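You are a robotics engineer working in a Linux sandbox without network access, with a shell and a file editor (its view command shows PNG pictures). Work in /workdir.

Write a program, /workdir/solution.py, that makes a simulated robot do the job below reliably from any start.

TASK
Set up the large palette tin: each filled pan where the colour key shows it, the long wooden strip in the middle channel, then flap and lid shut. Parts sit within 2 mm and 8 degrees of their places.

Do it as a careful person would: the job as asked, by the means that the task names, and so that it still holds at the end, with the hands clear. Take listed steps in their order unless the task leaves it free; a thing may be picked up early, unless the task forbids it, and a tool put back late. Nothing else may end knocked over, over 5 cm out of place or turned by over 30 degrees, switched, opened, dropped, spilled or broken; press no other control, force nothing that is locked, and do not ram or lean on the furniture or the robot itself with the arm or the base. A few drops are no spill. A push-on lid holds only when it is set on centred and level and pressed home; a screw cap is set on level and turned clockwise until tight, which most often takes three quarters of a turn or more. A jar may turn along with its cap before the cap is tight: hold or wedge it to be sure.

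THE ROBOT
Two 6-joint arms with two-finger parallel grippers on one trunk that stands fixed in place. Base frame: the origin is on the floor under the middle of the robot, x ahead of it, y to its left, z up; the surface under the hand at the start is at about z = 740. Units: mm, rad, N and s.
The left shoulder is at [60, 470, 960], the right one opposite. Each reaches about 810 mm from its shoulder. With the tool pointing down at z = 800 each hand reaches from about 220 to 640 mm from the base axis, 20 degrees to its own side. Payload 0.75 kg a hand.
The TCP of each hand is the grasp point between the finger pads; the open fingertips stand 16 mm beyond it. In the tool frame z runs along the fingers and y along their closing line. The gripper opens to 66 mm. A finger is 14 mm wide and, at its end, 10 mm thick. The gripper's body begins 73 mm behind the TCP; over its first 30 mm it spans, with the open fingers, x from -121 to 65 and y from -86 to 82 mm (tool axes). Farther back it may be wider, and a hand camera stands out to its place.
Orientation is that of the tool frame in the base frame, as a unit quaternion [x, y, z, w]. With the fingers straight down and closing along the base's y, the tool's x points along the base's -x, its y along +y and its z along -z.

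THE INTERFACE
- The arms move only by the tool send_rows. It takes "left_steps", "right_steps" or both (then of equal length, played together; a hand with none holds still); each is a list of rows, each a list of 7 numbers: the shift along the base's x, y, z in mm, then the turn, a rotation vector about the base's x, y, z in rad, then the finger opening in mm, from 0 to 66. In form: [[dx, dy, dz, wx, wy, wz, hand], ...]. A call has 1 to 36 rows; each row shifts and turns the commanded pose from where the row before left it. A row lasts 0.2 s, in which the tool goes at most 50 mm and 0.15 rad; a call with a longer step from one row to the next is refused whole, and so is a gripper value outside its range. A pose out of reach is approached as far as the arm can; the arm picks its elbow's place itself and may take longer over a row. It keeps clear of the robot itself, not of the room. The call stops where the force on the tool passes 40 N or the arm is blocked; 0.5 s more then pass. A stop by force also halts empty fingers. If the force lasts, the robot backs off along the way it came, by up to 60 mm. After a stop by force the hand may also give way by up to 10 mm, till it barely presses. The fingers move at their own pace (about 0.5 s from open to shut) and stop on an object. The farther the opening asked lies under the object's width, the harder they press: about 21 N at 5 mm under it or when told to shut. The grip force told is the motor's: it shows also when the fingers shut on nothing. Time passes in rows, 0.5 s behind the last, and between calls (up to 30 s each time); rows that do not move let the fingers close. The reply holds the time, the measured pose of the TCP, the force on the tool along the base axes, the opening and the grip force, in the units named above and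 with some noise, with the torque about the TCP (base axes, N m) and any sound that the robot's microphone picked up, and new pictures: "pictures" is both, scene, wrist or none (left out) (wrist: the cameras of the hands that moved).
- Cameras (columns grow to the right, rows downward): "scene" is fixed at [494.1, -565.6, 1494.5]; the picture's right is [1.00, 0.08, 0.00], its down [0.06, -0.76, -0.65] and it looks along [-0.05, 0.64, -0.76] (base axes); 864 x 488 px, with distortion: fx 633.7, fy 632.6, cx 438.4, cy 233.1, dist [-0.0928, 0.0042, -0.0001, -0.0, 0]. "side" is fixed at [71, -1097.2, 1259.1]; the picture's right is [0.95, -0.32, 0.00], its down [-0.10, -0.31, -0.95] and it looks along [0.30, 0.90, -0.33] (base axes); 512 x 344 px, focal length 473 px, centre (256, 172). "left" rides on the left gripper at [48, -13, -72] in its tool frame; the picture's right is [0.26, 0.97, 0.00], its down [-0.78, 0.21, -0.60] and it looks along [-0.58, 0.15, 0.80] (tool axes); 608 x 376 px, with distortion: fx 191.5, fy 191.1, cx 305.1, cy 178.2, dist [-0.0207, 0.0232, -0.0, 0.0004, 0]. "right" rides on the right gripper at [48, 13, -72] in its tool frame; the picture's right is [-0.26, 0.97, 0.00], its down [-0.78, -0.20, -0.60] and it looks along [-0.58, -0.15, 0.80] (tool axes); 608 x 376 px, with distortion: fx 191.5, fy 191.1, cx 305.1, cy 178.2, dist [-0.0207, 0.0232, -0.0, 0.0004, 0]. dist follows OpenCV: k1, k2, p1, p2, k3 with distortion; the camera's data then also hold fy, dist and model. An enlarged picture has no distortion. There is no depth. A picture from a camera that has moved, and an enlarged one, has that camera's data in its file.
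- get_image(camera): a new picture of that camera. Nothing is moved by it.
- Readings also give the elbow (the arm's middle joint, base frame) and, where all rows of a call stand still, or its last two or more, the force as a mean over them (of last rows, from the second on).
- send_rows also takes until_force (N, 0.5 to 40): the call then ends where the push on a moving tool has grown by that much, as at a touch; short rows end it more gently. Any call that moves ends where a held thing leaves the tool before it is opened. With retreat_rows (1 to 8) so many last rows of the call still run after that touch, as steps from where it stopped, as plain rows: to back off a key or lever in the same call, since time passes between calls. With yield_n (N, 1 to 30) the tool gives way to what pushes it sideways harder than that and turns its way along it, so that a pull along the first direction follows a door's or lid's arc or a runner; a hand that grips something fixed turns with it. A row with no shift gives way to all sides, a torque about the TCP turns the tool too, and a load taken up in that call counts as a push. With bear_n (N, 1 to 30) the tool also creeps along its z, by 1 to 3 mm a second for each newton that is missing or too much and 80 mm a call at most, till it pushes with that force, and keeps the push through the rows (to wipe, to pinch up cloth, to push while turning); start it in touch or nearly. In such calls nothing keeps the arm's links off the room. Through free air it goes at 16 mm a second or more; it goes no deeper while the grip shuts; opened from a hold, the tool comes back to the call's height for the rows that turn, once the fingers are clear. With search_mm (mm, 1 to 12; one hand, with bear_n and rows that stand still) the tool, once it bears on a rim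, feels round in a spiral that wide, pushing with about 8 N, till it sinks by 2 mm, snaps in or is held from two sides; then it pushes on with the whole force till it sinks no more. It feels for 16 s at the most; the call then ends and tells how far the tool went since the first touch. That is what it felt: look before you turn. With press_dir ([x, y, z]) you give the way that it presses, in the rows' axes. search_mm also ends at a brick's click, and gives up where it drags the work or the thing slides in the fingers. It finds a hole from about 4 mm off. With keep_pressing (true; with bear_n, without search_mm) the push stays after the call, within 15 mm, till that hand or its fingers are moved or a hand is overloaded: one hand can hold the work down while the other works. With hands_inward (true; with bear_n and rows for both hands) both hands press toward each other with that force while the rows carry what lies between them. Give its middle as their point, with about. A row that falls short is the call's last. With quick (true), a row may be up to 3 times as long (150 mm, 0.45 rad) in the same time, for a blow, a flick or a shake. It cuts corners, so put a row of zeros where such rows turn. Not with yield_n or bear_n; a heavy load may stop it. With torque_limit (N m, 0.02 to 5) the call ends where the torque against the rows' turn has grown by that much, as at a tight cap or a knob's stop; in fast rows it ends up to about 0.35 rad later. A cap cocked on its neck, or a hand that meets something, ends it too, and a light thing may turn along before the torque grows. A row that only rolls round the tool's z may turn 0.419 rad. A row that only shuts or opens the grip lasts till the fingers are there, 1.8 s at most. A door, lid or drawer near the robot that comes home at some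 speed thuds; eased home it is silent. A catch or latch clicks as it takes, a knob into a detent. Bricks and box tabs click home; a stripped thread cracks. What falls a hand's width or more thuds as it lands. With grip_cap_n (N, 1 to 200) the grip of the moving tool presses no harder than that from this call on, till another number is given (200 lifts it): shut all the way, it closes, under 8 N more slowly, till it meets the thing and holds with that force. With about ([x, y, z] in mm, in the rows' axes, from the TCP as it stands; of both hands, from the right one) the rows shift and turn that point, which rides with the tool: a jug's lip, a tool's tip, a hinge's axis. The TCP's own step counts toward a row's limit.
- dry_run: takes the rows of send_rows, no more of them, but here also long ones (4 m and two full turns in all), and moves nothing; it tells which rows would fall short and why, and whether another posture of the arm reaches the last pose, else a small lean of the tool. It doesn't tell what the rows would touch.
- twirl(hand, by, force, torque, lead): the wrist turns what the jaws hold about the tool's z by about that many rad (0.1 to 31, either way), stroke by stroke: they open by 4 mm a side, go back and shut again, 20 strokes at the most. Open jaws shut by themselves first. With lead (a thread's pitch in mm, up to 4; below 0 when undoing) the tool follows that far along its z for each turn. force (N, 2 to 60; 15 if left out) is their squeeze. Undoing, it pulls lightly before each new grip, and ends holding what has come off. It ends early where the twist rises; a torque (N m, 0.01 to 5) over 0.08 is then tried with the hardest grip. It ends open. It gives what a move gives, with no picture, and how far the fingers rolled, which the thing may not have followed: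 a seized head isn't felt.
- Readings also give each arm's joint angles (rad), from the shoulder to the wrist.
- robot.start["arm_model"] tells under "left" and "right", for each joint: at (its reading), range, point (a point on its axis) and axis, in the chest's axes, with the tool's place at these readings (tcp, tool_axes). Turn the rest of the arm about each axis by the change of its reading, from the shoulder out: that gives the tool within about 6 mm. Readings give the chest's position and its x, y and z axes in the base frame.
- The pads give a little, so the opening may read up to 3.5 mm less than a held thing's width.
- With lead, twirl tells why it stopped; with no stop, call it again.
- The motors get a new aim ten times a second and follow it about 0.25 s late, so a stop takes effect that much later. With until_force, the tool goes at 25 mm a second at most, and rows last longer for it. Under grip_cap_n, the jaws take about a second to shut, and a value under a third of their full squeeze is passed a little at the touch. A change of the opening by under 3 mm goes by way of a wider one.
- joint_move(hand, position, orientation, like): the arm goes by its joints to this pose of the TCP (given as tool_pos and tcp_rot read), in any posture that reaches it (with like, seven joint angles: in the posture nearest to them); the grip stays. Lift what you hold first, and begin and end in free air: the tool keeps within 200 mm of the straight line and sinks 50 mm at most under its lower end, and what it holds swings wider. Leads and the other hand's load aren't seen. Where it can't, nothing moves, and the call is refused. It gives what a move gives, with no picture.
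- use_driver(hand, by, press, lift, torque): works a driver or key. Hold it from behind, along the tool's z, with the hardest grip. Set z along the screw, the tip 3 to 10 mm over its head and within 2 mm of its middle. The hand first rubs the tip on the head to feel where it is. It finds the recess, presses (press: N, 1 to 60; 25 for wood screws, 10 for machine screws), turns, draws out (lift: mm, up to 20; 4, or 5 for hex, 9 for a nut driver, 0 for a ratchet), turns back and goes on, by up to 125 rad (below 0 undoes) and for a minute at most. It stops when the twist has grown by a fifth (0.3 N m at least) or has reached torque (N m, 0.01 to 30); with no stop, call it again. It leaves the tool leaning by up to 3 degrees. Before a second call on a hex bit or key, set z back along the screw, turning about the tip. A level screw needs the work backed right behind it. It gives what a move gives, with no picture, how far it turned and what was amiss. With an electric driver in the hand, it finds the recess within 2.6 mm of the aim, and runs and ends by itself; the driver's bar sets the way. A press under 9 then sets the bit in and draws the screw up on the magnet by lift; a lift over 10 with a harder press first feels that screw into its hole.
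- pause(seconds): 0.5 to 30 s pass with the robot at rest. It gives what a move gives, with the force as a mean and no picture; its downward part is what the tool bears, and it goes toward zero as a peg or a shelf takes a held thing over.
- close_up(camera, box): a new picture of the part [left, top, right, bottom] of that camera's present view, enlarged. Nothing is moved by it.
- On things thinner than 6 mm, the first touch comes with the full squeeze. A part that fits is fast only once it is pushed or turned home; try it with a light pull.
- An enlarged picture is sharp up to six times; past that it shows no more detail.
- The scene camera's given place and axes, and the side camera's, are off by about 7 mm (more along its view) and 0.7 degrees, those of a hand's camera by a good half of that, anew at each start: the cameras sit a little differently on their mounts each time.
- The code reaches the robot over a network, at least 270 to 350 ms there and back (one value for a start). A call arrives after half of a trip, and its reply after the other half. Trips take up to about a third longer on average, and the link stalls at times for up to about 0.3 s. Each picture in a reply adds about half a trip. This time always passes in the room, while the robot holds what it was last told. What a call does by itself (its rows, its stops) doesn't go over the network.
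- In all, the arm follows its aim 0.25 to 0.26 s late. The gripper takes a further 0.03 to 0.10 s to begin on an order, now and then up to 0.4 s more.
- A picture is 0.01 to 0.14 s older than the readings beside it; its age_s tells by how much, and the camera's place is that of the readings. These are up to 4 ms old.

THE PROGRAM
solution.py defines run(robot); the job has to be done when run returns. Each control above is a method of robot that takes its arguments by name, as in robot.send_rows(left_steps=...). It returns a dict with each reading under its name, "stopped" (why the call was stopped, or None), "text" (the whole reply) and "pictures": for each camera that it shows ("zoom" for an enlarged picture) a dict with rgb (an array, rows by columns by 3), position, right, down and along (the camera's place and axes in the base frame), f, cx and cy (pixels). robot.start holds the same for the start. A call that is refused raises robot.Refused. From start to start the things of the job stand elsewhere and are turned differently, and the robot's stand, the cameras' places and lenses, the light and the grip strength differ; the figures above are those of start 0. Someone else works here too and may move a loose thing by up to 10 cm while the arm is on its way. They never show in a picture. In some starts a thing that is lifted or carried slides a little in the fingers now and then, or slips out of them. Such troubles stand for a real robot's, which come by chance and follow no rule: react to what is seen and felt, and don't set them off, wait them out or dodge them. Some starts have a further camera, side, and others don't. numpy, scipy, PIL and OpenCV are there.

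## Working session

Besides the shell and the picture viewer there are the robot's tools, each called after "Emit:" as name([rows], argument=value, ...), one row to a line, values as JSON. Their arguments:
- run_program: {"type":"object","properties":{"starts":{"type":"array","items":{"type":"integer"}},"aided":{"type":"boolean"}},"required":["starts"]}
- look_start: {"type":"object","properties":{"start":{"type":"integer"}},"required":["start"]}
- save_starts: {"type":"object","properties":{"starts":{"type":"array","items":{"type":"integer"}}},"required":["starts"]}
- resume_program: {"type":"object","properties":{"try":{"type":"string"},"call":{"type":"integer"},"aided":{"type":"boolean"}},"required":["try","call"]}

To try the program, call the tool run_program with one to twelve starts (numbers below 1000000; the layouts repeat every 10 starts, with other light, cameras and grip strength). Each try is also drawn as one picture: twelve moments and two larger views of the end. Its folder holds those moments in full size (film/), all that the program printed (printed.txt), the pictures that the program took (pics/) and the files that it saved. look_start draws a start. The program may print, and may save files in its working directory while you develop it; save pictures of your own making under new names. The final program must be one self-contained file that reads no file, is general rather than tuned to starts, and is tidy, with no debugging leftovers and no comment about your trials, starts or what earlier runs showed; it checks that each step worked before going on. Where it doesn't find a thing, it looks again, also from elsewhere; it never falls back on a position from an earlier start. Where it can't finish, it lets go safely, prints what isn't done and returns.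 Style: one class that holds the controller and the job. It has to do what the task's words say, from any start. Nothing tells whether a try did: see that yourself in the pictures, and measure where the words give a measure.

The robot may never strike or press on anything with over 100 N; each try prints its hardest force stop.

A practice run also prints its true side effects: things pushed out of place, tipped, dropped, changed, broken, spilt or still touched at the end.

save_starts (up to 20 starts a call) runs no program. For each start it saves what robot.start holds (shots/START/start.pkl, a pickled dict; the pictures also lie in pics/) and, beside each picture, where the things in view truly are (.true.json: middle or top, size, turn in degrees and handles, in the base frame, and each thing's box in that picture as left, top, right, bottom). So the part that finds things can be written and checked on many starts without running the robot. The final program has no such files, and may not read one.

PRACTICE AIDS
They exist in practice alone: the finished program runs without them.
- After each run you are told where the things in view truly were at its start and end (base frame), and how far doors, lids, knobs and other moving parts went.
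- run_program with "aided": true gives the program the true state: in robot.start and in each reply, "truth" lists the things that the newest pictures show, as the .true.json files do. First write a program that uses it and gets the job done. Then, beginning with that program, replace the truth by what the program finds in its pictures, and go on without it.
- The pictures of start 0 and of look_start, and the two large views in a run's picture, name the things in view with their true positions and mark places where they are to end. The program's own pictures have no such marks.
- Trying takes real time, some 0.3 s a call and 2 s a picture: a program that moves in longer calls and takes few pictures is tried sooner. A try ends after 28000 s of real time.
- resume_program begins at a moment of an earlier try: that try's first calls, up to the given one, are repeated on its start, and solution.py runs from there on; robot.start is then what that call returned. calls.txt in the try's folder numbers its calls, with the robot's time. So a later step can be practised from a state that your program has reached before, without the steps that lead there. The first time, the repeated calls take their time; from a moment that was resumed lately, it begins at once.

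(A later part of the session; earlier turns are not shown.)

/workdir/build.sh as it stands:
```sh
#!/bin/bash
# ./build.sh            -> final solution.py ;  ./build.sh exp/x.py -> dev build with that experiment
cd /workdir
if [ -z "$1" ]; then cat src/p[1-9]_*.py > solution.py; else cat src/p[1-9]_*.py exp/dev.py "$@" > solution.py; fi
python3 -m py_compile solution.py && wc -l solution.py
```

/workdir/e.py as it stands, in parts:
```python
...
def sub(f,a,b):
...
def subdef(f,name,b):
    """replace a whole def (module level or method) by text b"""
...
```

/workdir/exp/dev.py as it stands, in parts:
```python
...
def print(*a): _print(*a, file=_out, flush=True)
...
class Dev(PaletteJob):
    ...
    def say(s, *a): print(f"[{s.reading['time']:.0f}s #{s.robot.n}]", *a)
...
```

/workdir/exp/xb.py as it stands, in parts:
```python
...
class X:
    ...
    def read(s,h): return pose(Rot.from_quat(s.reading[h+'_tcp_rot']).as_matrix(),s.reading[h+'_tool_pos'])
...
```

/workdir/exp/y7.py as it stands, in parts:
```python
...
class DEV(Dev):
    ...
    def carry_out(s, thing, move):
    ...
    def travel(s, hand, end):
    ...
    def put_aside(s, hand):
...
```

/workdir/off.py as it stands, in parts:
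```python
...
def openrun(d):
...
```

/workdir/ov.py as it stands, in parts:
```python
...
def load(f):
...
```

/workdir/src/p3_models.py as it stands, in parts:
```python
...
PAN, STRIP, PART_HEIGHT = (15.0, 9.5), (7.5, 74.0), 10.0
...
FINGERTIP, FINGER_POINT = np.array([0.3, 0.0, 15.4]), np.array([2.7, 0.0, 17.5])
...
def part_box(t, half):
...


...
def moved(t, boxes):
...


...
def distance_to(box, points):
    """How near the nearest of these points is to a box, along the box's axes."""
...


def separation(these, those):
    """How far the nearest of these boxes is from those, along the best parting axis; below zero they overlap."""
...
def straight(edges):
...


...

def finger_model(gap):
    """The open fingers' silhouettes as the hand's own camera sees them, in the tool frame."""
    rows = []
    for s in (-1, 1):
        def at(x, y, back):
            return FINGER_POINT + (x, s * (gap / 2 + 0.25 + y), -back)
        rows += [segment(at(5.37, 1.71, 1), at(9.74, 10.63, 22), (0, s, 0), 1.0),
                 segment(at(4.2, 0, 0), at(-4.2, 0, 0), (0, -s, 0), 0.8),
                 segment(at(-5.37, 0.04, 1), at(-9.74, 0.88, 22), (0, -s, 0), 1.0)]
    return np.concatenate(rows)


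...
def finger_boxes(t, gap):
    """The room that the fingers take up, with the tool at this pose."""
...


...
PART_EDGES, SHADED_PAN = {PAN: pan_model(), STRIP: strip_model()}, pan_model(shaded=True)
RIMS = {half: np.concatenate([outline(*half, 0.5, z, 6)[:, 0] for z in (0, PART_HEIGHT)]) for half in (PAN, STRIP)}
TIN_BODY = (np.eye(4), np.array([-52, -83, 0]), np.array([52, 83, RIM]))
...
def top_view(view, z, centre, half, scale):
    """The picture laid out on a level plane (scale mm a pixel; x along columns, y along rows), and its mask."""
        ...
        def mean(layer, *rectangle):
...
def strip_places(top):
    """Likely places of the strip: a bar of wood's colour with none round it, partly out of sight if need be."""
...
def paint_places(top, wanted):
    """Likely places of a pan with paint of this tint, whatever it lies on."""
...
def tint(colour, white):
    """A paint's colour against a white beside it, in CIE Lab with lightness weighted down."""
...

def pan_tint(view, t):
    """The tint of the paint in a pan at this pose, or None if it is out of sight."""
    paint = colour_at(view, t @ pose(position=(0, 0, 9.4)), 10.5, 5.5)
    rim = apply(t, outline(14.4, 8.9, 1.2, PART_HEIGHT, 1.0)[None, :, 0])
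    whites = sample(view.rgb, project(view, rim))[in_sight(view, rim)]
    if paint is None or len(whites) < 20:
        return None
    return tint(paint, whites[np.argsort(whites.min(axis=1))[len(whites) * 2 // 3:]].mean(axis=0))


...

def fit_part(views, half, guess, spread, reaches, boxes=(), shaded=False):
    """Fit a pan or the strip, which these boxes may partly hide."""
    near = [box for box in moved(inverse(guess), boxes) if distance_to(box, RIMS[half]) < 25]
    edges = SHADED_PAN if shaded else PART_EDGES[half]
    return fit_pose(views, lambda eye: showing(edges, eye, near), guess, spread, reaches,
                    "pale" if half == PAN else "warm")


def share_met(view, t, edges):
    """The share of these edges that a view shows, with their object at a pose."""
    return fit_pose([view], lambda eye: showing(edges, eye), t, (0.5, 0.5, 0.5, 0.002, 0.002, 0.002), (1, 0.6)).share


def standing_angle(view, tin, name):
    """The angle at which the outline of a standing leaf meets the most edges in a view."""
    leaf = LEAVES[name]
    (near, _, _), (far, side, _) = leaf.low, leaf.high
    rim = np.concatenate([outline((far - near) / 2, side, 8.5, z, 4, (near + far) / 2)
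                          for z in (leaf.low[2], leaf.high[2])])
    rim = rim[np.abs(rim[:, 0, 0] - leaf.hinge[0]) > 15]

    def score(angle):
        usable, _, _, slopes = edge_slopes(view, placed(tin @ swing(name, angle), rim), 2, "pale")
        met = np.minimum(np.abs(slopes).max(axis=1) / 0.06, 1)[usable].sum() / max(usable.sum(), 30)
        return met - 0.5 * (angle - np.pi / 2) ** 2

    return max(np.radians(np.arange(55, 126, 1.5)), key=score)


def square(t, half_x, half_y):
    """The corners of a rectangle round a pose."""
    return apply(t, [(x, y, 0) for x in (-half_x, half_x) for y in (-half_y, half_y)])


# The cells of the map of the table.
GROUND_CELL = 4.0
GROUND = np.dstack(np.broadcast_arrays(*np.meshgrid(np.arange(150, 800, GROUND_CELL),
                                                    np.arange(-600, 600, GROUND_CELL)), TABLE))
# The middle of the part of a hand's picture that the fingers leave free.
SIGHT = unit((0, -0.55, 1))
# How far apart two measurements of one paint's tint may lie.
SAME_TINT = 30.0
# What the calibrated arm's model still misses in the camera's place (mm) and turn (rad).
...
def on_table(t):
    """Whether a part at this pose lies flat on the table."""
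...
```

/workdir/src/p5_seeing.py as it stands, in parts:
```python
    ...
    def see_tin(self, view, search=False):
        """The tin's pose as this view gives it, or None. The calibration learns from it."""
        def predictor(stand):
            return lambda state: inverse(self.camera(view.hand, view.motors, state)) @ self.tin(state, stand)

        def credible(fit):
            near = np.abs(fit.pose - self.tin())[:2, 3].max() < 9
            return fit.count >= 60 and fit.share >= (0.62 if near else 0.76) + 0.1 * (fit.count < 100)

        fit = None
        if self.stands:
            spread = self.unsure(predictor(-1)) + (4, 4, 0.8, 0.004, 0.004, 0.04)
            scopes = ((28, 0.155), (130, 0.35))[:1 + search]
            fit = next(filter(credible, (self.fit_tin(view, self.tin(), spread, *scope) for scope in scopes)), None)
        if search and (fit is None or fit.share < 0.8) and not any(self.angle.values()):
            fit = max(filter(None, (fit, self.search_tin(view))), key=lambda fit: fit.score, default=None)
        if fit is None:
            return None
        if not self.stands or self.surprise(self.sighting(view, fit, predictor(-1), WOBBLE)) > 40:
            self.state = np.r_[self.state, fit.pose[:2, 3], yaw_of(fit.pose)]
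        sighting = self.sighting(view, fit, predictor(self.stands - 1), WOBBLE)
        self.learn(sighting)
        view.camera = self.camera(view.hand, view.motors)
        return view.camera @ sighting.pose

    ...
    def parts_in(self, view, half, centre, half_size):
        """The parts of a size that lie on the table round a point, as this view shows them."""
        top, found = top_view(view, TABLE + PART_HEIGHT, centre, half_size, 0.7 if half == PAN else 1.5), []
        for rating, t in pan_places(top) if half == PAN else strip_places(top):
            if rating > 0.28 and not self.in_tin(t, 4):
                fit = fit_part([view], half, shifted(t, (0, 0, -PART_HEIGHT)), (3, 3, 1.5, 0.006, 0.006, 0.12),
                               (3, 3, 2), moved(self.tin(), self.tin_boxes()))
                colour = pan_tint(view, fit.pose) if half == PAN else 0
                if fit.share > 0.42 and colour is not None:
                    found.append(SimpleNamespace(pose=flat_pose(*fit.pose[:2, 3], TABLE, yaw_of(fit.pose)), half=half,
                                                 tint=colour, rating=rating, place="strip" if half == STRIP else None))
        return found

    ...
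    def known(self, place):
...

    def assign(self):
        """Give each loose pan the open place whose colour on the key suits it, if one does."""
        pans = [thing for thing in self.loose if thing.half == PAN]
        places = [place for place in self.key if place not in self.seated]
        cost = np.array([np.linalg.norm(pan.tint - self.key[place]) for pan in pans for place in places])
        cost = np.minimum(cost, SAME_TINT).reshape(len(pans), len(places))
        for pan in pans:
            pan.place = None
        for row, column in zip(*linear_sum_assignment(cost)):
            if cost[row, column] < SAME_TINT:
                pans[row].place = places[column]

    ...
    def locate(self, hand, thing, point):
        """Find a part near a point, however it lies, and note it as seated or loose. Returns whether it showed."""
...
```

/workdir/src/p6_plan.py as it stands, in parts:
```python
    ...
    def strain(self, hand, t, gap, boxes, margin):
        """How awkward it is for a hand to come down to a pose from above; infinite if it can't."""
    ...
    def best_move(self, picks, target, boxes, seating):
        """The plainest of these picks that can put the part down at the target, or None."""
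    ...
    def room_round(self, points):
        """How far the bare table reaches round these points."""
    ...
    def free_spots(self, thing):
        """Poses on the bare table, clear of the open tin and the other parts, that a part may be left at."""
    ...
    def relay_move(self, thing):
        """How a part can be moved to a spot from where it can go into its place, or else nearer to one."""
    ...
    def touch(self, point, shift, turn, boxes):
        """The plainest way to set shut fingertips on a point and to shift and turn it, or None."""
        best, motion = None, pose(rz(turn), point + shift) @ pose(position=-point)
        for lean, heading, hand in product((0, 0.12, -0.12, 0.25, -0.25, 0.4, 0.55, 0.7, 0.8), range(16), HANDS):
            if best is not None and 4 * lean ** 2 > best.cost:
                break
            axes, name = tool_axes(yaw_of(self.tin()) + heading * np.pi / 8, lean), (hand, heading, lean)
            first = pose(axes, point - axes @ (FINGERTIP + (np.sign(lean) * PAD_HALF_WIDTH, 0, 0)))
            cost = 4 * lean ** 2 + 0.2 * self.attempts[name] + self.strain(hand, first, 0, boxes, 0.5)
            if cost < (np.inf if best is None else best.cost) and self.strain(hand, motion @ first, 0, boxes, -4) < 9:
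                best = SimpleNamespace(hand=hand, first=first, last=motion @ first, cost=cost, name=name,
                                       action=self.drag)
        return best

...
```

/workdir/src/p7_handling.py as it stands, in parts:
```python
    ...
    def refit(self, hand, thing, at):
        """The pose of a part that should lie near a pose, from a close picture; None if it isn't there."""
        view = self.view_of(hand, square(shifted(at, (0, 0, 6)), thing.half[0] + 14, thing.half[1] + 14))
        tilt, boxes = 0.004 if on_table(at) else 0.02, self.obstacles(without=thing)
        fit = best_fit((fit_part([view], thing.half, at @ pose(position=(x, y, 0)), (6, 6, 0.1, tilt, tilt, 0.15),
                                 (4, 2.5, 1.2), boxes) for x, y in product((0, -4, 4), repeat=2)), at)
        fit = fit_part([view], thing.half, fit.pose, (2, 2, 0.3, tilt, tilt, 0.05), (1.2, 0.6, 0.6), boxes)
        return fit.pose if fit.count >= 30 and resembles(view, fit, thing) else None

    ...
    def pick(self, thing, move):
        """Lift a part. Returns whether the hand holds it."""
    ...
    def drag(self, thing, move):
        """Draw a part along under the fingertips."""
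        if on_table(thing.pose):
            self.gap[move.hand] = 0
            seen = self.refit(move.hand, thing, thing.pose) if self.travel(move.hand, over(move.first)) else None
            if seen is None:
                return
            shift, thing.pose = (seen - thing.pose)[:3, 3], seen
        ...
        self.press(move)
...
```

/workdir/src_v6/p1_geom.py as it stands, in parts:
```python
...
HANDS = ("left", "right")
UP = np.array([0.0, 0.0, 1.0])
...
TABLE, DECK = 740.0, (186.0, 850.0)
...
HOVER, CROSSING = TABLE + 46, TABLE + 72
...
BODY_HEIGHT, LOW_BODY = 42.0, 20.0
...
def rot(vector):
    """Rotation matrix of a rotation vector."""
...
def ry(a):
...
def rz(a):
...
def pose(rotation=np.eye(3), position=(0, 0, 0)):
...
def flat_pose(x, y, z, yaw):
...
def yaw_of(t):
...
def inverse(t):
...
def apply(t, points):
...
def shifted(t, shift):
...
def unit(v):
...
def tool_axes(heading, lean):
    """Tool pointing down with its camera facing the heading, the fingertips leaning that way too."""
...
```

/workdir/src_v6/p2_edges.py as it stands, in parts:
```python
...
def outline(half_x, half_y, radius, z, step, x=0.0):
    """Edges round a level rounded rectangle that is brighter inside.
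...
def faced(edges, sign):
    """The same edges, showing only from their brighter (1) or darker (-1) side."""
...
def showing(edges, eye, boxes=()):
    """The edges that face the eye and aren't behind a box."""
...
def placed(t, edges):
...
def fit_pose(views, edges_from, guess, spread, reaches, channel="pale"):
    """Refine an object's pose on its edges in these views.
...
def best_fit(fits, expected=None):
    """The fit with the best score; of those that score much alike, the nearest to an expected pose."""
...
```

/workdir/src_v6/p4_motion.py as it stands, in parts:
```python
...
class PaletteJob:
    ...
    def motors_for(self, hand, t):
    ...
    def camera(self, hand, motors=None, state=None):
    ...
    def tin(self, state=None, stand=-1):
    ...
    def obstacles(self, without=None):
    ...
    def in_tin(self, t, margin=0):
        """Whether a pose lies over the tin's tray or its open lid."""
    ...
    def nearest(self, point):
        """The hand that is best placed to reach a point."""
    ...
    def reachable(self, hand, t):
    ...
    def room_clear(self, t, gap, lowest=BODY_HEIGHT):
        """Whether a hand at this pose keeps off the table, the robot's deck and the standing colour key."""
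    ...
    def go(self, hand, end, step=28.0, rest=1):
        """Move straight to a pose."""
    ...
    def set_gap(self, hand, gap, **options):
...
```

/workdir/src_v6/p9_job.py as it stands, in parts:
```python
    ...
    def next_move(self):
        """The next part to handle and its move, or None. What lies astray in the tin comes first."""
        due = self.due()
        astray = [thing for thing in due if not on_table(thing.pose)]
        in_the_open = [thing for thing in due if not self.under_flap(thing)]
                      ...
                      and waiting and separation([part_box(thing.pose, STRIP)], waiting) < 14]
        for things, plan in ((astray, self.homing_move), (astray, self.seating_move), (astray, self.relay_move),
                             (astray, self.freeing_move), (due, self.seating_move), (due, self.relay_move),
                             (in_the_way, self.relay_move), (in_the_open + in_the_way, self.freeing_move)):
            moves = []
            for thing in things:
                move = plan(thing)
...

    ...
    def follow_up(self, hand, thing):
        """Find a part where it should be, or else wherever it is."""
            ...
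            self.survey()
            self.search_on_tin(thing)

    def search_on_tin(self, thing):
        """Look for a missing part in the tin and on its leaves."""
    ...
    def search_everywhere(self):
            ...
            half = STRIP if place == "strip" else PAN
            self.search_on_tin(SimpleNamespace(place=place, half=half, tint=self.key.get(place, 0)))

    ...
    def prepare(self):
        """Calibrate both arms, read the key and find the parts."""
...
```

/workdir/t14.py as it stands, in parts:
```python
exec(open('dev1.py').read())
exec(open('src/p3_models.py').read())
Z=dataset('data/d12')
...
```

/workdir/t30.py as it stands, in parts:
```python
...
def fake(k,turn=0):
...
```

View /workdir/my/m.png

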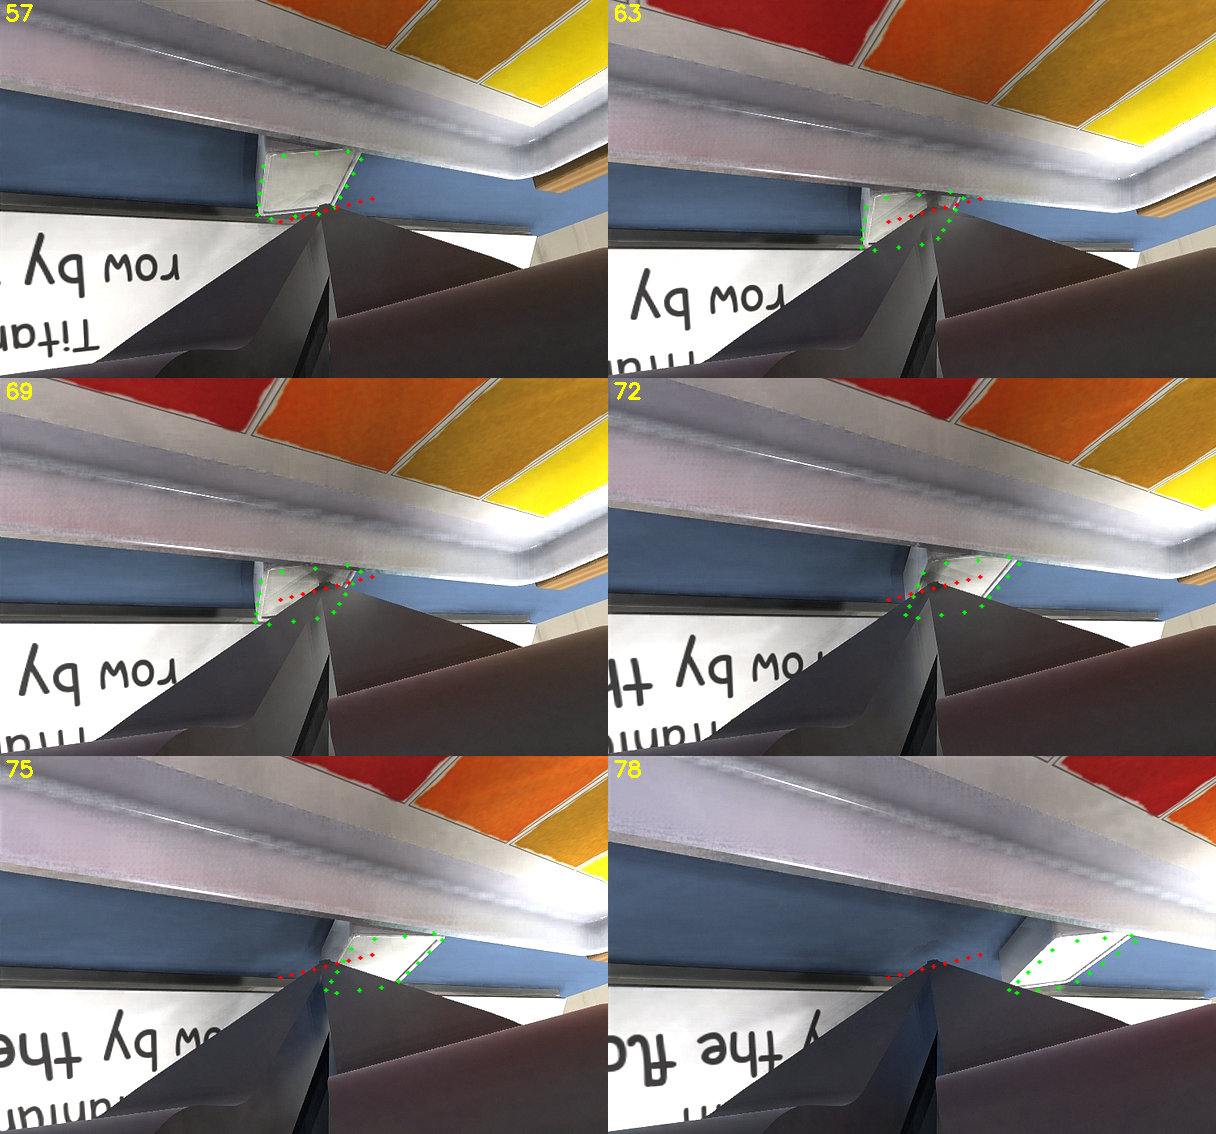

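```bash
cd /workdir && cat > t53.py <<'E'
exec(open('t30.py').read().split("if __name__")[0])
job,L=openrun('029_start44'); R=job.R
job.loose=[SimpleNamespace(**t) for t in R['loose']]
for name,p,yaw in (('4',(607.5,-9.5),23),):
    t=SimpleNamespace(pose=flat_pose(*p,740,np.radians(yaw)),half=PAN,place=6); job.loose=[x for x in job.loose if x.half==STRIP]; boxes=job.obstacles()
    point=apply(t.pose,(0,0,10))
    for hd in range(10,75,10):
        row=''
        for lean in (.55,.6,.65,.7,.73,.76,.8):
            axes=tool_axes(np.radians(hd),lean); T=pose(axes,point-axes@(FINGERTIP+(7,0,0))); q=job.motors_for('right',T); qu=job.motors_for('right',shifted(T,(0,0,CROSSING-T[2,3])))
            row+=' | %.2f %.2f %s %4.1f'%(q[2],qu[2],'ok ' if job.room_clear(T,0,LOW_BODY) else 'RM ',min(separation(finger_boxes(shifted(T,(0,0,z)),0),boxes) for z in (0,14,30)))
        print(hd,row)
print(job.reading if hasattr(job,'reading') else '', pickle.load(open('shots/4/start.pkl','rb'))['arm_model']['right']['range'])
E
python3 t53.py
```

```text
10  | 0.20 0.20 ok   8.9 | 0.20 0.20 ok   8.1 | 0.20 0.20 ok   7.2 | 0.28 0.36 ok   6.3 | 0.44 0.48 ok   5.7 | 0.52 0.56 ok   5.1 | 0.61 0.65 ok   4.3
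20  | 0.20 0.20 ok   7.1 | 0.20 0.20 ok   6.4 | 0.45 0.48 ok   5.6 | 0.60 0.63 ok   4.7 | 0.67 0.69 ok   4.2 | 0.73 0.75 ok   3.7 | 0.79 0.82 ok   3.0
30  | 0.20 0.20 ok   5.8 | 0.40 0.42 ok   5.1 | 0.59 0.61 ok   4.4 | 0.71 0.73 ok   3.7 | 0.77 0.79 ok   3.2 | 0.82 0.84 ok   2.7 | 0.88 0.90 ok   2.1
40  | 0.20 0.20 ok   5.7 | 0.47 0.48 ok   4.9 | 0.63 0.64 ok   4.1 | 0.74 0.76 ok   3.3 | 0.80 0.82 ok   2.7 | 0.85 0.87 ok   2.2 | 0.91 0.93 ok   1.6
50  | 0.20 0.20 ok   5.7 | 0.41 0.42 ok   4.9 | 0.59 0.61 ok   4.1 | 0.71 0.73 ok   3.3 | 0.77 0.79 ok   2.7 | 0.82 0.84 ok   2.2 | 0.88 0.90 ok   1.7
60  | 0.20 0.20 ok   5.7 | 0.20 0.20 ok   4.9 | 0.46 0.48 ok   4.1 | 0.61 0.63 ok   3.5 | 0.67 0.70 ok   3.2 | 0.73 0.75 ok   2.9 | 0.79 0.82 ok   2.4
70  | 0.20 0.20 ok   5.7 | 0.20 0.20 ok   5.2 | 0.20 0.20 ok   4.9 | 0.30 0.37 ok   4.6 | 0.44 0.49 ok   4.4 | 0.53 0.57 ok   4.2 | 0.61 0.65 ok   3.9
 [[-3.05433, 3.05433], [-1.81514, 1.22173], [0.0, 0.0], [0.03491, 3.10669], [-3.05433, 3.05433], [-1.8326, 2.19911], [-3.05433, 3.05433]]
```

```bash
cd /workdir && python3 - <<'E'
exec(open('/workdir/e.py').read())
sub('p6','(0, 0.12, -0.12, 0.25, -0.25, 0.4, 0.55, 0.7, 0.8), range(16), HANDS','(0, 0.12, -0.12, 0.25, -0.25, 0.4, 0.55, 0.68, 0.73), range(16), HANDS')
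sub('p6','''"""The plainest way to set shut fingertips on a point and to shift and turn it, or None."""''','''"""The plainest way to set shut fingertips on a point and to shift and turn it, or None.

        They keep their hold on it only while they lean by less than half a right angle.
        """''')
sub('p3','''def finger_model(gap):''','''def box_model(half, step):
    """The borders of a part's six faces."""
    edges = []
    for quarters in ((0, 0, 0), (2, 0, 0), (1, 0, 0), (-1, 0, 0), (0, 1, 0), (0, -1, 0)):
        turn = rot(np.multiply(quarters, np.pi / 2))
        x, y, z = (*half, PART_HEIGHT / 2) @ np.abs(turn)
        edges.append(placed(pose(turn, (0, 0, PART_HEIGHT / 2)), outline(x - 0.15, y - 0.15, 1.2, z - 0.15, step)))
    return straight(np.concatenate(edges))


def lying(half, turn):
    """The pose of a part that rests so turned, in the frame of the level spot under its middle."""
    height = np.abs(turn[2]) @ (*half, PART_HEIGHT / 2)
    return pose(turn, (0, 0, height)) @ pose(position=(0, 0, -PART_HEIGHT / 2))


def tumbled(t):
    """Whether a part at this pose lies on a side or on its face."""
    return t[2, 2] < 0.5


def finger_model(gap):''')
sub('p3','''RIMS = {''','''BOX_EDGES = {PAN: box_model(PAN, 1.0), STRIP: box_model(STRIP, 2.0)}
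# The wrong ways in which a part can lie, on its face first.
TUMBLES = {PAN: [lying(PAN, rot((a * np.pi / 2, 0, 0))) for a in (2, 1, -1)]
           + [lying(PAN, rz(np.pi / 2) @ ry(a * np.pi / 2)) for a in (1, -1)],
           STRIP: [lying(STRIP, ry(a * np.pi / 2)) for a in (2, 1)]}
RIMS = {''')
subdef3=None
s=open('src/p3_models.py').read()
a=s.index('def fit_part('); b=s.index('def share_met(')
s=s[:a]+'''def fit_part(views, half, guess, spread, reaches, boxes=(), shaded=False):
    """Fit a pan or the strip, which these boxes may partly hide. Of a tumbled one, only the silhouette counts."""
    def edges_from(eye):
        if not tumbled(guess):
            return showing(SHADED_PAN if shaded else PART_EDGES[half], eye, near)
        return showing(faced(showing(BOX_EDGES[half], eye), 1), eye, near)

    near = [box for box in moved(inverse(guess), boxes) if distance_to(box, RIMS[half]) < 25]
    if tumbled(guess):
        spread = (np.reshape(spread, (2, 3)) @ np.abs(guess[:3, :3])).ravel()
    return fit_pose(views, edges_from, guess, spread, reaches, "pale" if half == PAN else "warm")


def paint_shown(views, t):
    """How clearly these views show paint (above zero) or bare white (below) where a pan at a pose has its paint."""
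    tints = [pan_tint(view, t) for view in views]
    return sum(min(np.linalg.norm(colour - WHITE), 40) - 20 for colour in tints if colour is not None)


def fit_tumbled(views, half, point, boxes):
    """The pose of a part that lies on a side or on its face on the table round a point, or None."""
    eye, top, fits = views[0].camera[:3, 3], top_view(views[0], point[2], point, 60 + half[1], 1.0), []
    for (_, t), tumble in product(paint_places(top, WHITE) if half == PAN else strip_places(top), TUMBLES[half]):
        height = 1.5 * apply(tumble, (0, 0, PART_HEIGHT / 2))[2]
        x, y, _ = eye + (t[:3, 3] - eye) * (TABLE + height - eye[2]) / (top.z - eye[2])
        for turn in (0, 0.3, -0.3) if half == PAN else (0,):
            fit = fit_part(views, half, flat_pose(x, y, TABLE, yaw_of(t) + turn) @ tumble,
                           (5, 5, 2, 0.01, 0.01, 0.3), (5, 3, 2, 1, 0.7), boxes)
            level = fit.pose @ inverse(tumble)
            fit.pose = flat_pose(*level[:2, 3], TABLE, yaw_of(level)) @ tumble
            if fit.share > 0.7 and fit.count > 60 and separation([part_box(fit.pose, half)], boxes) > -3:
                fit.score = fit.share + (0.001 * paint_shown(views, fit.pose) if half == PAN else 0)
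                fits.append(fit)
    t = best_fit(fits).pose if fits else None
    if fits and t[2, 2] < -0.5 and (half == STRIP or paint_shown(views, t @ TUMBLES[PAN][0]) > 0):
        return None
    return t


'''+s[b:]
open('src/p3_models.py','w').write(s)
sub('p3','''    if paint is None or len(whites) < 20:
''','''    if paint is None or len(whites) < 20 or t[:3, 2] @ unit(view.camera[:3, 3] - t[:3, 3]) < 0.25:
''')
sub('p3','''# How far apart two measurements of one paint's tint may lie.
SAME_TINT = 30.0''','''# How far apart two measurements of one paint's tint may lie, and the tint of a pan's bare plastic.
SAME_TINT, WHITE = 30.0, tint(np.ones(3), 1)''')
sub('p5','''        if fit is None:
            return False
        thing.pose, flat''','''        if not self.in_tin(pose(position=point), -20) and (fit is None or fit.share < 0.75):
            t = fit_tumbled(views, thing.half, point, boxes)
            if t is not None and (fit is None or t[2, 2] > -0.5):
                thing.pose = t
                self.loose.append(thing)
                return True
        if fit is None:
            return False
        thing.pose, flat''')
s=open('src/p6_plan.py').read()
s+='''
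    def righting_move(self, thing):
        """How a part on its side can be tipped upright, or a pan on its face be turned onto its side."""
        boxes, up, flip = self.obstacles(without=thing), thing.pose[:3, 2], TUMBLES[PAN][0]
        if up[2] > -0.5:
            x, y, z = apply(thing.pose, (0, 0, PART_HEIGHT / 2))
            return self.touch(np.array([x, y, 2 * z - TABLE]), 1.8 * (TABLE - z) * up, 0.0, boxes)
        thing.pose = thing.pose @ flip
        picks = [pick for pick in self.picks(thing, thing.pose, False, boxes) if pick.way.width == 2 * PAN[0]]
        moves = (self.best_move(picks, spot @ lying(PAN, rot((1.2, 0, 0))), boxes, False)
                 for spot in islice(self.free_spots(thing), 300))
        move = next(filter(None, moves), None) or self.relay_move(thing)
        thing.pose = thing.pose @ flip
        if move is not None:
            move.source, move.target = move.source @ flip, move.target @ flip
            move.way = SimpleNamespace(**{**vars(move.way), "hold": move.way.hold @ flip})
        return move
'''
open('src/p6_plan.py','w').write(s)
sub('p7','at @ pose(position=(x, y, 0)), (6, 6','shifted(at, (x, y, 0)), (6, 6')
sub('p7','''        if on_table(thing.pose):
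            self.gap[move.hand] = 0''','''        if not self.in_tin(thing.pose):
            self.gap[move.hand] = 0''')
sub('p9','''        due = self.due()
''','''        fallen = [thing for thing in self.due() if tumbled(thing.pose)]
        due = [thing for thing in self.due() if not tumbled(thing.pose)]
''')
sub('p9','''        for things, plan in ((astray, self.homing_move), (astray, self.seating_move), (astray, self.relay_move),
                             (astray, self.freeing_move), (due, self.seating_move), (due, self.relay_move),
                             (in_the_way, self.relay_move), (in_the_open + in_the_way, self.freeing_move)):''','''        for things, plan in ((astray, self.homing_move), (astray, self.seating_move), (astray, self.relay_move),
                             (astray, self.freeing_move), (fallen, self.righting_move), (due, self.seating_move),
                             (due, self.relay_move), (in_the_way, self.relay_move),
                             (in_the_open + in_the_way, self.freeing_move)):''')
sub('p9','self.search_on_tin(thing)\n','self.search_for(thing)\n')
subdef('p9','search_on_tin','''    def search_for(self, thing):
        """Look closely for a missing part: at white things on the table, in the tin and on its leaves."""
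        on_tin = apply(self.tin(), list(product((0, -97, 105), (-40, 40), [0])))
        for point in chain(self.white_spots() if thing.half == PAN else (), on_tin):
            if self.known(thing.place) or self.locate(self.nearest(point), thing, point):
                return
''')
sub('p9','self.search_on_tin(SimpleNamespace','self.search_for(SimpleNamespace')
sub('p5','''    def assign(self):''','''    def white_spots(self):
        """Where the map of the table has something white and as small as a pan, yet no part is known."""
        pale = np.nan_to_num(self.ground).min(axis=2)
        white = (pale > 1.4 * np.median(pale[self.bare])) & (pale > 0.75 * self.ground.max(axis=2))
        count, labels = cv2.connectedComponents(white.astype(np.uint8))
        spots = [GROUND[labels == k].mean(axis=0) for k in range(1, count) if 8 < np.sum(labels == k) < 90]
        ring = outline(32, 32, 31, 0, 5)[:, 0]
        return [spot for spot in spots if np.mean(self.room_round(spot + ring) > 1) > 0.4
                and all(np.linalg.norm(spot - thing.pose[:3, 3]) > 22 for thing in self.loose)]

    def assign(self):''')
E
grep -n "def assign" -A 16 src/p5_seeing.py; cat e.py
```

```text
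284:    def assign(self):
285-        """Give each loose pan the open place whose colour on the key suits it, if one does."""
286-        pans = [thing for thing in self.loose if thing.half == PAN]
287-        places = [place for place in self.key if place not in self.seated]
288-        cost = np.array([np.linalg.norm(pan.tint - self.key[place]) for pan in pans for place in places])
289-        cost = np.minimum(cost, SAME_TINT).reshape(len(pans), len(places))
290-        for pan in pans:
291-            pan.place = None
292-        for row, column in zip(*linear_sum_assignment(cost)):
293-            if cost[row, column] < SAME_TINT:
294-                pans[row].place = places[column]
295-
296-    def two_views(self, hand, point, half_size):
297-        """Views of a point from above and from aslant. In the tin, only those that it shows in, and placed by it."""
298-        views, bearing, inside = [], self.bearing(hand, point), self.in_tin(pose(position=point))
299-        across = bearing + wrap(yaw_of(self.tin()) - bearing, np.pi)
300-        for heading, lean in ((bearing, 0.0), (across, 0.6), (bearing + 0.6, 0.3), (bearing - 0.6, 0.3)):
import re,sys
def sub(f,a,b):
    p='/workdir/src/'+[x for x in __import__('os').listdir('/workdir/src') if x.startswith(f)][0]; s=open(p).read()
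    assert s.count(a)==1,(f,s.count(a),a[:60]); open(p,'w').write(s.replace(a,b))
def subdef(f,name,b):
    """replace a whole def (module level or method) by text b"""
    p='/workdir/src/'+[x for x in __import__('os').listdir('/workdir/src') if x.startswith(f)][0]; s=open(p).read()
    m=re.search(r'^( *)def '+name+r'\(.*?(?=^\s*\n(?:\1| {0,4}(?<! ))?(?=\S)|\Z)',s,re.S|re.M) if False else None
    L=s.split('\n'); i=[k for k,l in enumerate(L) if re.match(r'^( {4})?def '+name+r'\(',l)]; assert len(i)==1,(name,i); i=i[0]
    ind=len(L[i])-len(L[i].lstrip()); j=i+1
    while j<len(L) and (not L[j].strip() or len(L[j])-len(L[j].lstrip())>ind): j+=1
    while not L[j-1].strip(): j-=1
    new=b.strip('\n').split('\n') if b.strip() else []
    if not new:
        while j<len(L) and not L[j].strip(): j+=1
    open(p,'w').write('\n'.join(L[:i]+new+L[j:]))
```

```bash
cd /workdir && cat > exp/z3.py <<'E'


class DEV(DEV):
    def true(s, thing):
        T = [t for t in s.robot.now or [] if ('pan' if thing.half == PAN else 'strip') in t['name']]
        t = min(T, key=lambda t: np.hypot(*(t['centre'][:2] - thing.pose[:2, 3])), default=None)
        s.say('    NOW', thing.place, apply(thing.pose, (0, 0, 5)), 'up', thing.pose[:3, 2], 'yaw %.0f' % np.degrees(np.arctan2(thing.pose[1, 0], thing.pose[0, 0])), t and (t['centre'], t.get('yaw'), t.get('size')))
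    def tumble(s, thing, width, turn):
        boxes = s.obstacles(without=thing)
        picks = [p for p in s.picks(thing, thing.pose, False, boxes) if p.way.width == width]
        moves = (s.best_move(picks, spot @ lying(PAN, rot(turn)), boxes, False) for spot in islice(s.free_spots(thing), 200))
        move = next(filter(None, moves), None)
        if move: s.carry_out(thing, move); s.true(thing)
        return move
    def right(s, thing):
        for k in range(4):
            if not tumbled(thing.pose): return
            move = s.righting_move(thing)
            if move is None: s.say('NO MOVE'); return
            s.attempts[thing.place] = 0; s.carry_out(thing, move); s.true(thing)
    def experiment(s):
        s.prepare(); stage = 0
        for thing in sorted([t for t in s.loose if t.half == PAN], key=lambda t: abs(t.pose[0, 3] - 400)):
            if stage < 3 and s.tumble(thing, 30, (1.2, 0, 0)):
                if stage > 0 and tumbled(thing.pose):
                    x, y, z = apply(thing.pose, (0, 0, 5))
                    s.carry_out(thing, s.touch(np.array([x, y, 2 * z - TABLE]), -1.8 * (TABLE - z) * thing.pose[:3, 2], 0.0, s.obstacles(without=thing))); s.true(thing)
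                s.right(thing); stage += 1
            elif stage == 3 and s.tumble(thing, 19, (0, 1.28, 0)):
                s.right(thing); stage += 1
        thing = [t for t in s.loose if t.half == STRIP][0]
        for k in range(3):
            move = s.relay_move(thing)
            if not move or not s.pick(thing, move): break
            hand = move.hand; t = shifted(move.target, (0, 0, 60)) @ inverse(thing.hold); s.travel(hand, t)
            for sign in (1, -1):
                t = shifted(move.target @ pose(ry(sign * 1.15)), (0, 0, 62)) @ inverse(thing.hold)
                if s.reachable(hand, t) and s.room_clear(t, 30, 22): break
            else: s.say('no roll'); s.put_aside(hand); s.follow_up(hand, thing); continue
            s.go(hand, t); s.set_gap(hand, 40); s.held[hand] = None; thing.pose = move.target
            s.go(hand, shifted(move.target, (0, 0, 90)) @ inverse(thing.hold))
            s.follow_up(hand, thing); thing = [t for t in s.loose if t.half == STRIP][0]; s.true(thing)
            if tumbled(thing.pose): s.right(thing); break
E
./build.sh exp/y7.py exp/z3.py
```

```text
2377 solution.py
```

Emit:
run_program(starts=[52], aided=true)

```text
start 52: the program ran to its end; ended at 653 s after 252 calls; force stops 0; side effects: none; picture: runs/030_start52/film.png
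truly, at the start (base frame, mm): large palette tin middle [424.0, -168.0, 748.0], turned -89.0 degrees; filled pan middle [344.0, -22.0, 745.0], turned 112.0 degrees; filled pan middle [370.0, -296.0, 745.0], turned -70.0 degrees; filled pan middle [277.0, 28.0, 745.0], turned 69.0 degrees; filled pan middle [303.0, -272.0, 745.0], turned -88.0 degrees; filled pan middle [459.0, -327.0, 745.0], turned -68.0 degrees; filled pan middle [570.0, -327.0, 745.0], turned 132.0 degrees; filled pan middle [247.0, -24.0, 745.0], turned -73.0 degrees; filled pan middle [391.0, 34.0, 745.0], turned 9.0 degrees; filled pan middle [591.0, -279.0, 745.0], turned 180.0 degrees; filled pan middle [310.0, -323.0, 745.0], turned -91.0 degrees; filled pan middle [259.0, -226.0, 745.0], turned 137.0 degrees; filled pan middle [475.0, 42.0, 745.0], turned -135.0 degrees; filled pan middle [540.0, -274.0, 745.0], turned 102.0 degrees; filled pan middle [586.0, 7.0, 745.0], turned 8.0 degrees; long wooden strip middle [495.0, -44.0, 745.0], turned 5.0 degrees
truly, at the end (base frame, mm): large palette tin middle [424.0, -168.0, 748.0], turned -89.0 degrees; filled pan middle [344.0, -22.0, 745.0], turned 112.0 degrees; filled pan middle [301.0, -27.0, 745.0], turned -90.0 degrees; filled pan middle [277.0, 28.0, 745.0], turned 69.0 degrees; filled pan middle [303.0, -272.0, 745.0], turned -88.0 degrees; filled pan middle [430.0, -48.0, 749.0], turned 135.0 degrees; filled pan middle [570.0, -327.0, 745.0], turned 132.0 degrees; filled pan middle [247.0, -24.0, 745.0], turned -73.0 degrees; filled pan middle [330.0, 33.0, 745.0], turned -88.0 degrees; filled pan middle [591.0, -279.0, 745.0], turned 180.0 degrees; filled pan middle [310.0, -323.0, 745.0], turned -91.0 degrees; filled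 pan middle [259.0, -226.0, 745.0], turned 137.0 degrees; filled pan middle [475.0, 42.0, 745.0], turned -135.0 degrees; filled pan middle [540.0, -274.0, 745.0], turned 102.0 degrees; filled pan middle [586.0, 7.0, 745.0], turned 8.0 degrees; long wooden strip middle [445.0, -11.0, 745.0], turned -21.0 degrees
```

```bash
cd /workdir && sed -n '/SURVEY/,$p' runs/030_start52/dev.txt | grep -v "press (" | cut -c1-190
```

```text
[116s #50] SURVEY 15 [1, 2, 8, 7, 12, 9, 'strip', 5, 10, 11, 0, 3, 13, 6, 4] foot 614.0 dt [9, 8, 2, 14, 4, 13, False, 7, 8, 6, 3, 7, 2, 3, 2]
[116s #50] MOVE 0 [385.9  31.5 740. ] right w 30.0 lean -20 x -3 gap 42.0 c 3.7 [325.9  28.7]
[146s #59]   hold [ 0.1  1.3 -1. ] [ 6.5 -1.8 -0.2]
[163s #67]   locate 0 True [326.   32.6 740. ] [(1.0, 328)]
[163s #67]     NOW 0 [326.   32.6 745. ] up [0. 0. 1.] yaw 3 ([330.0, 33.0, 745.0], -88.0, [19.0, 30.0, 10.0])
[163s #67] MOVE 8 [ 364.6 -296.8  740. ] right w 30.0 lean -20 x 2 gap 42.0 c 5.2 [293.9 -35.3]
[188s #76]   hold [-0.2 -0.8 -0.8] [ 1.7  0.4 -0.3]
[207s #84]   locate 8 True [296.6 -27.8 740. ] [(0.99, 325)]
[207s #84]     NOW 8 [296.6 -27.8 745. ] up [0. 0. 1.] yaw 1 ([301.0, -27.0, 745.0], -90.0, [19.0, 30.0, 10.0])
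[207s #84] MOVE 11 [ 453.4 -328.4  740. ] right w 30.0 lean 32 x 3 gap 42.0 c 5.0 [386.7 -20.8]
[235s #93]   hold [-0.1  0.6 -1.1] [ 0.4 -0.1 -0.3]
[253s #101]   locate 11 True [396.6 -31.6 749.5] [(0.0, 0)]
[253s #101]     NOW 11 [393.  -28.1 749.5] up [-0.7  0.7  0. ] yaw 46 ([396.0, -27.0, 749.0], 136.0, [19.0, 30.0, 10.0])
[253s #101] DRAG 11 [396.6 -31.6 749.5] ('right', 0, 0) c 0.0 [-12.4  11.8   0. ]
[260s #103]   refit None [(0.76, 47)]
[268s #107]   locate 11 True [395.8 -31.5 749.5] [(0.0, 0)]
[268s #107]     NOW 11 [392.2 -28.  749.5] up [-0.7  0.7  0. ] yaw 45 ([396.0, -27.0, 749.0], 136.0, [19.0, 30.0, 10.0])
[268s #107] DRAG 11 [395.8 -31.5 749.5] ('right', 1, 0) c 0.0 [ 12.2 -12.    0. ]
[277s #109]   refit None [(0.91, 49)]
[284s #113]   locate 11 True [396.4 -31.1 749.5] [(0.0, 0)]
[284s #113]     NOW 11 [392.8 -27.7 749.5] up [-0.7  0.7  0. ] yaw 46 ([396.0, -27.0, 749.0], 136.0, [19.0, 30.0, 10.0])
[284s #113] DRAG 11 [396.4 -31.1 749.5] ('right', 2, 0) c 0.0 [ 12.2 -11.9   0. ]
[303s #119]   tip [-14.  133.5  19.4] [7.0, 12.2, -1.0]
[311s #124]   locate 11 True [409.1 -41.6 749.5] [(0.0, 0)]
[311s #124]     NOW 11 [405.5 -38.1 749.5] up [-0.7  0.7  0. ] yaw 46 ([409.0, -38.0, 749.0], 137.0, [19.0, 30.0, 10.0])
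[311s #124] DRAG 11 [409.1 -41.6 749.5] ('right', 3, 0) c 0.0 [ 12.4 -11.8   0. ]
[334s #131]   tip [ -6.3 126.4  19.2] [-1.7, 1.4, 6.3]
[343s #136]   locate 11 False False [(0.0, 0)]
[343s #136]   find_tin right
[392s #155] SURVEY 14 [1, 0, 8, 10, 2, 9, 12, 7, 5, 13, 6, 3, 'strip', 4] foot 614.0 dt [7, 1, 15, 8, 7, 12, 5, 15, 7, 3, 3, 7, False, 2]
[407s #160]   locate 11 True [420.4 -46.7 749.5] [(0.0, 0)]
[407s #160]     NOW 11 [416.7 -43.3 749.5] up [-0.7  0.7  0. ] yaw 47 ([420.0, -43.0, 749.0], 137.0, [19.0, 30.0, 10.0])
[407s #160] DRAG 11 [420.4 -46.7 749.5] ('right', 4, 0) c 0.0 [ 12.5 -11.6   0. ]
[427s #166]   tip [  5.3 121.5  18.7] [-8.9, -7.0, 8.6]
[437s #171]   locate 11 False False [(0.0, 0)]
[437s #171]   find_tin right
[487s #190] SURVEY 14 [2, 1, 8, 0, 10, 9, 7, 12, 5, 13, 6, 3, 'strip', 4] foot 614.0 dt [7, 13, 13, 1, 8, 12, 13, 6, 7, 2, 4, 7, False, 5]
[502s #195]   locate 11 True [429.  -52.8 749.5] [(0.0, 0)]
[502s #195]     NOW 11 [425.3 -49.5 749.5] up [-0.7  0.7  0. ] yaw 48 ([430.0, -49.0, 749.0], 138.0, [19.0, 30.0, 10.0])
[531s #204] no roll
[531s #204]   PUT ASIDE True
[534s #206]   hold [-0.3  0.9  0.7] [-1.4 -2.3 -0.2]
[553s #214]   locate strip True [ 454.8 -310.   740. ] [(0.96, 382)]
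[570s #221] no roll
[570s #221]   PUT ASIDE True
[576s #223]   hold [-0.4  3.  -0.1] [ 1.6 -1.9 -0.3]
[594s #231]   locate strip True [441.1 -15.7 740. ] [(0.8, 383)]
[603s #233]   refit [-3.3  5.1  0.2] [(0.72, 138)]
[619s #238] no roll
[619s #238]   PUT ASIDE True
[625s #240]   hold [-0.1  3.   1.8] [-0.2 -1.7  0.1]
[652s #252]   locate strip True [441.3 -11.8 740. ] [(0.86, 404)]
```

```bash
cd /workdir && python3 - <<'E'
exec(open('/workdir/e.py').read())
subdef('p6','righting_move','''    def righting_move(self, thing):
        """How a tumbled part can be tilted so far that it falls a quarter turn toward upright as it is let go.

        If it can't from where it lies, it is brought within easier reach.
        """
        tumble = max(TUMBLES[thing.half], key=lambda t: t[2, :3] @ thing.pose[2, :3])
        *half, middle = np.abs(tumble[:3, :3]).round() @ (*thing.half, PART_HEIGHT / 2)
        top = shifted(thing.pose @ inverse(tumble), (0, 0, 2 * middle - PART_HEIGHT))
        boxes, spots = self.obstacles(without=thing), list(islice(self.free_spots(thing), 0, 160, 3))
        picks = list(self.picks(SimpleNamespace(half=tuple(half), place=thing.place), top, False, boxes))
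        turn = np.array([1.35, 0, 0]) if tumble[2, 2] < -0.5 else 0.85 * np.cross(tumble[:3, 2], UP)
        for share, drop in ((1, 0), (0.88, 22), (0, 0))[::1 + (thing.half == PAN)]:
            tilted, moves = shifted(lying(thing.half, rot(share * turn) @ tumble[:3, :3]), drop * UP), []
            for pick, spot in product(picks, chain(*map(both_ways, spots))):
                way = SimpleNamespace(**{**vars(pick.way), "hold": pick.way.hold @ inverse(pick.source) @ thing.pose})
                cost = pick.cost + self.strain(pick.hand, spot @ tilted @ inverse(way.hold), way.width + 12, boxes, 4)
                if cost < np.inf:
                    moves.append(SimpleNamespace(**{**vars(pick), "way": way, "source": thing.pose, "cost": cost},
                                                 target=spot @ tilted, seating=False, action=self.transfer))
            if moves:
                return min(moves, key=lambda move: move.cost)
        return None
''')
sub('p3','''    colour = pan_tint(view, fit.pose)
    return (fit.share''','''    colour = None if tumbled(fit.pose) else pan_tint(view, fit.pose)
    return (fit.share''')
sub('p7','''        if not self.in_tin(thing.pose):
            self.gap[move.hand] = 0''','''        if on_table(thing.pose):
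            self.gap[move.hand] = 0''')
E
cat > t54.py <<'E'
exec(open('t30.py').read().split("if __name__")[0])
rng=np.random.default_rng(0)
for k in map(int,sys.argv[1:]):
    job=fake(k); things=job.loose
    for t in things[::3]+things[-1:]:
        p=t.pose; out=[]
        for tb in TUMBLES[t.half][t.half==STRIP:]:
            t.pose=p@tb; t0=time.time(); m=job.righting_move(t)
            out.append('None' if m is None else f"{m.hand[0]}{m.cost:.0f}/{m.way.lean}/{m.way.width:.0f} z{m.target[2,2]:.1f} h{m.target[2,3]-740:.0f} {time.time()-t0:.0f}s")
        t.pose=p; print(k,p[:2,3],' | '.join(out),flush=True)
E
python3 t54.py 0 & python3 t54.py 2 > my/o; wait; cat my/o
```

```text
0 [250.  48.] l0/-14/19 z-1.0 h10 8s | l1/-20/30 z0.8 h6 5s | l0/-14/10 z0.0 h10 11s | l3/0/19 z0.8 h10 5s | l0/-7/19 z0.8 h10 9s
0 [284. -80.] None | None | None | r1/20/19 z0.8 h10 6s | r0/-7/19 z0.8 h10 10s
0 [269. 125.] l0/0/19 z-1.0 h10 9s | l0/-14/30 z0.8 h6 4s | l0/0/10 z0.0 h10 10s | l3/0/19 z0.8 h10 3s | l0/-7/19 z0.8 h10 4s
0 [ 433. -227.] r9/43/30 z-0.2 h11 4s | r0/-14/30 z0.8 h6 7s | r0/-14/30 z0.8 h6 7s | r0/-7/19 z0.8 h10 6s | r0/-7/19 z0.8 h10 8s
0 [563. 106.] l1/-20/30 z-1.0 h10 7s | l1/-20/30 z0.8 h6 7s | l1/-20/30 z0.0 h10 8s | l1/-20/19 z0.0 h15 9s | l1/-20/19 z0.8 h10 5s
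0 [444.  67.] l3/0/10 z0.7 h27 1s
2 [344. -22.] r9/43/30 z-0.2 h11 5s | r0/-14/30 z0.8 h6 8s | r0/-14/30 z0.8 h6 11s | r0/-7/19 z0.8 h10 12s | r0/-7/19 z0.8 h10 10s
2 [ 303. -272.] r0/-7/30 z-1.0 h10 8s | r0/-14/30 z0.8 h6 7s | r0/-14/30 z0.8 h6 6s | r0/-7/19 z0.8 h10 7s | r0/-7/19 z0.8 h10 6s
2 [247. -24.] l0/-7/19 z-1.0 h10 6s | l0/-7/10 z0.0 h10 8s | l0/-7/10 z0.0 h10 8s | r3/0/19 z0.8 h10 3s | l3/0/19 z0.8 h10 4s
2 [ 310. -323.] r9/43/30 z-0.2 h11 5s | r0/-14/30 z0.8 h6 7s | r0/-14/30 z0.8 h6 6s | r0/-7/19 z0.8 h10 8s | r0/-7/19 z0.8 h10 6s
2 [ 540. -274.] r10/43/30 z-0.2 h11 3s | r0/-14/30 z0.8 h6 5s | r0/-14/30 z0.8 h6 5s | r0/-7/19 z0.8 h10 5s | r0/-7/19 z0.8 h10 6s
2 [495. -44.] r4/-20/10 z0.7 h27 2s
```

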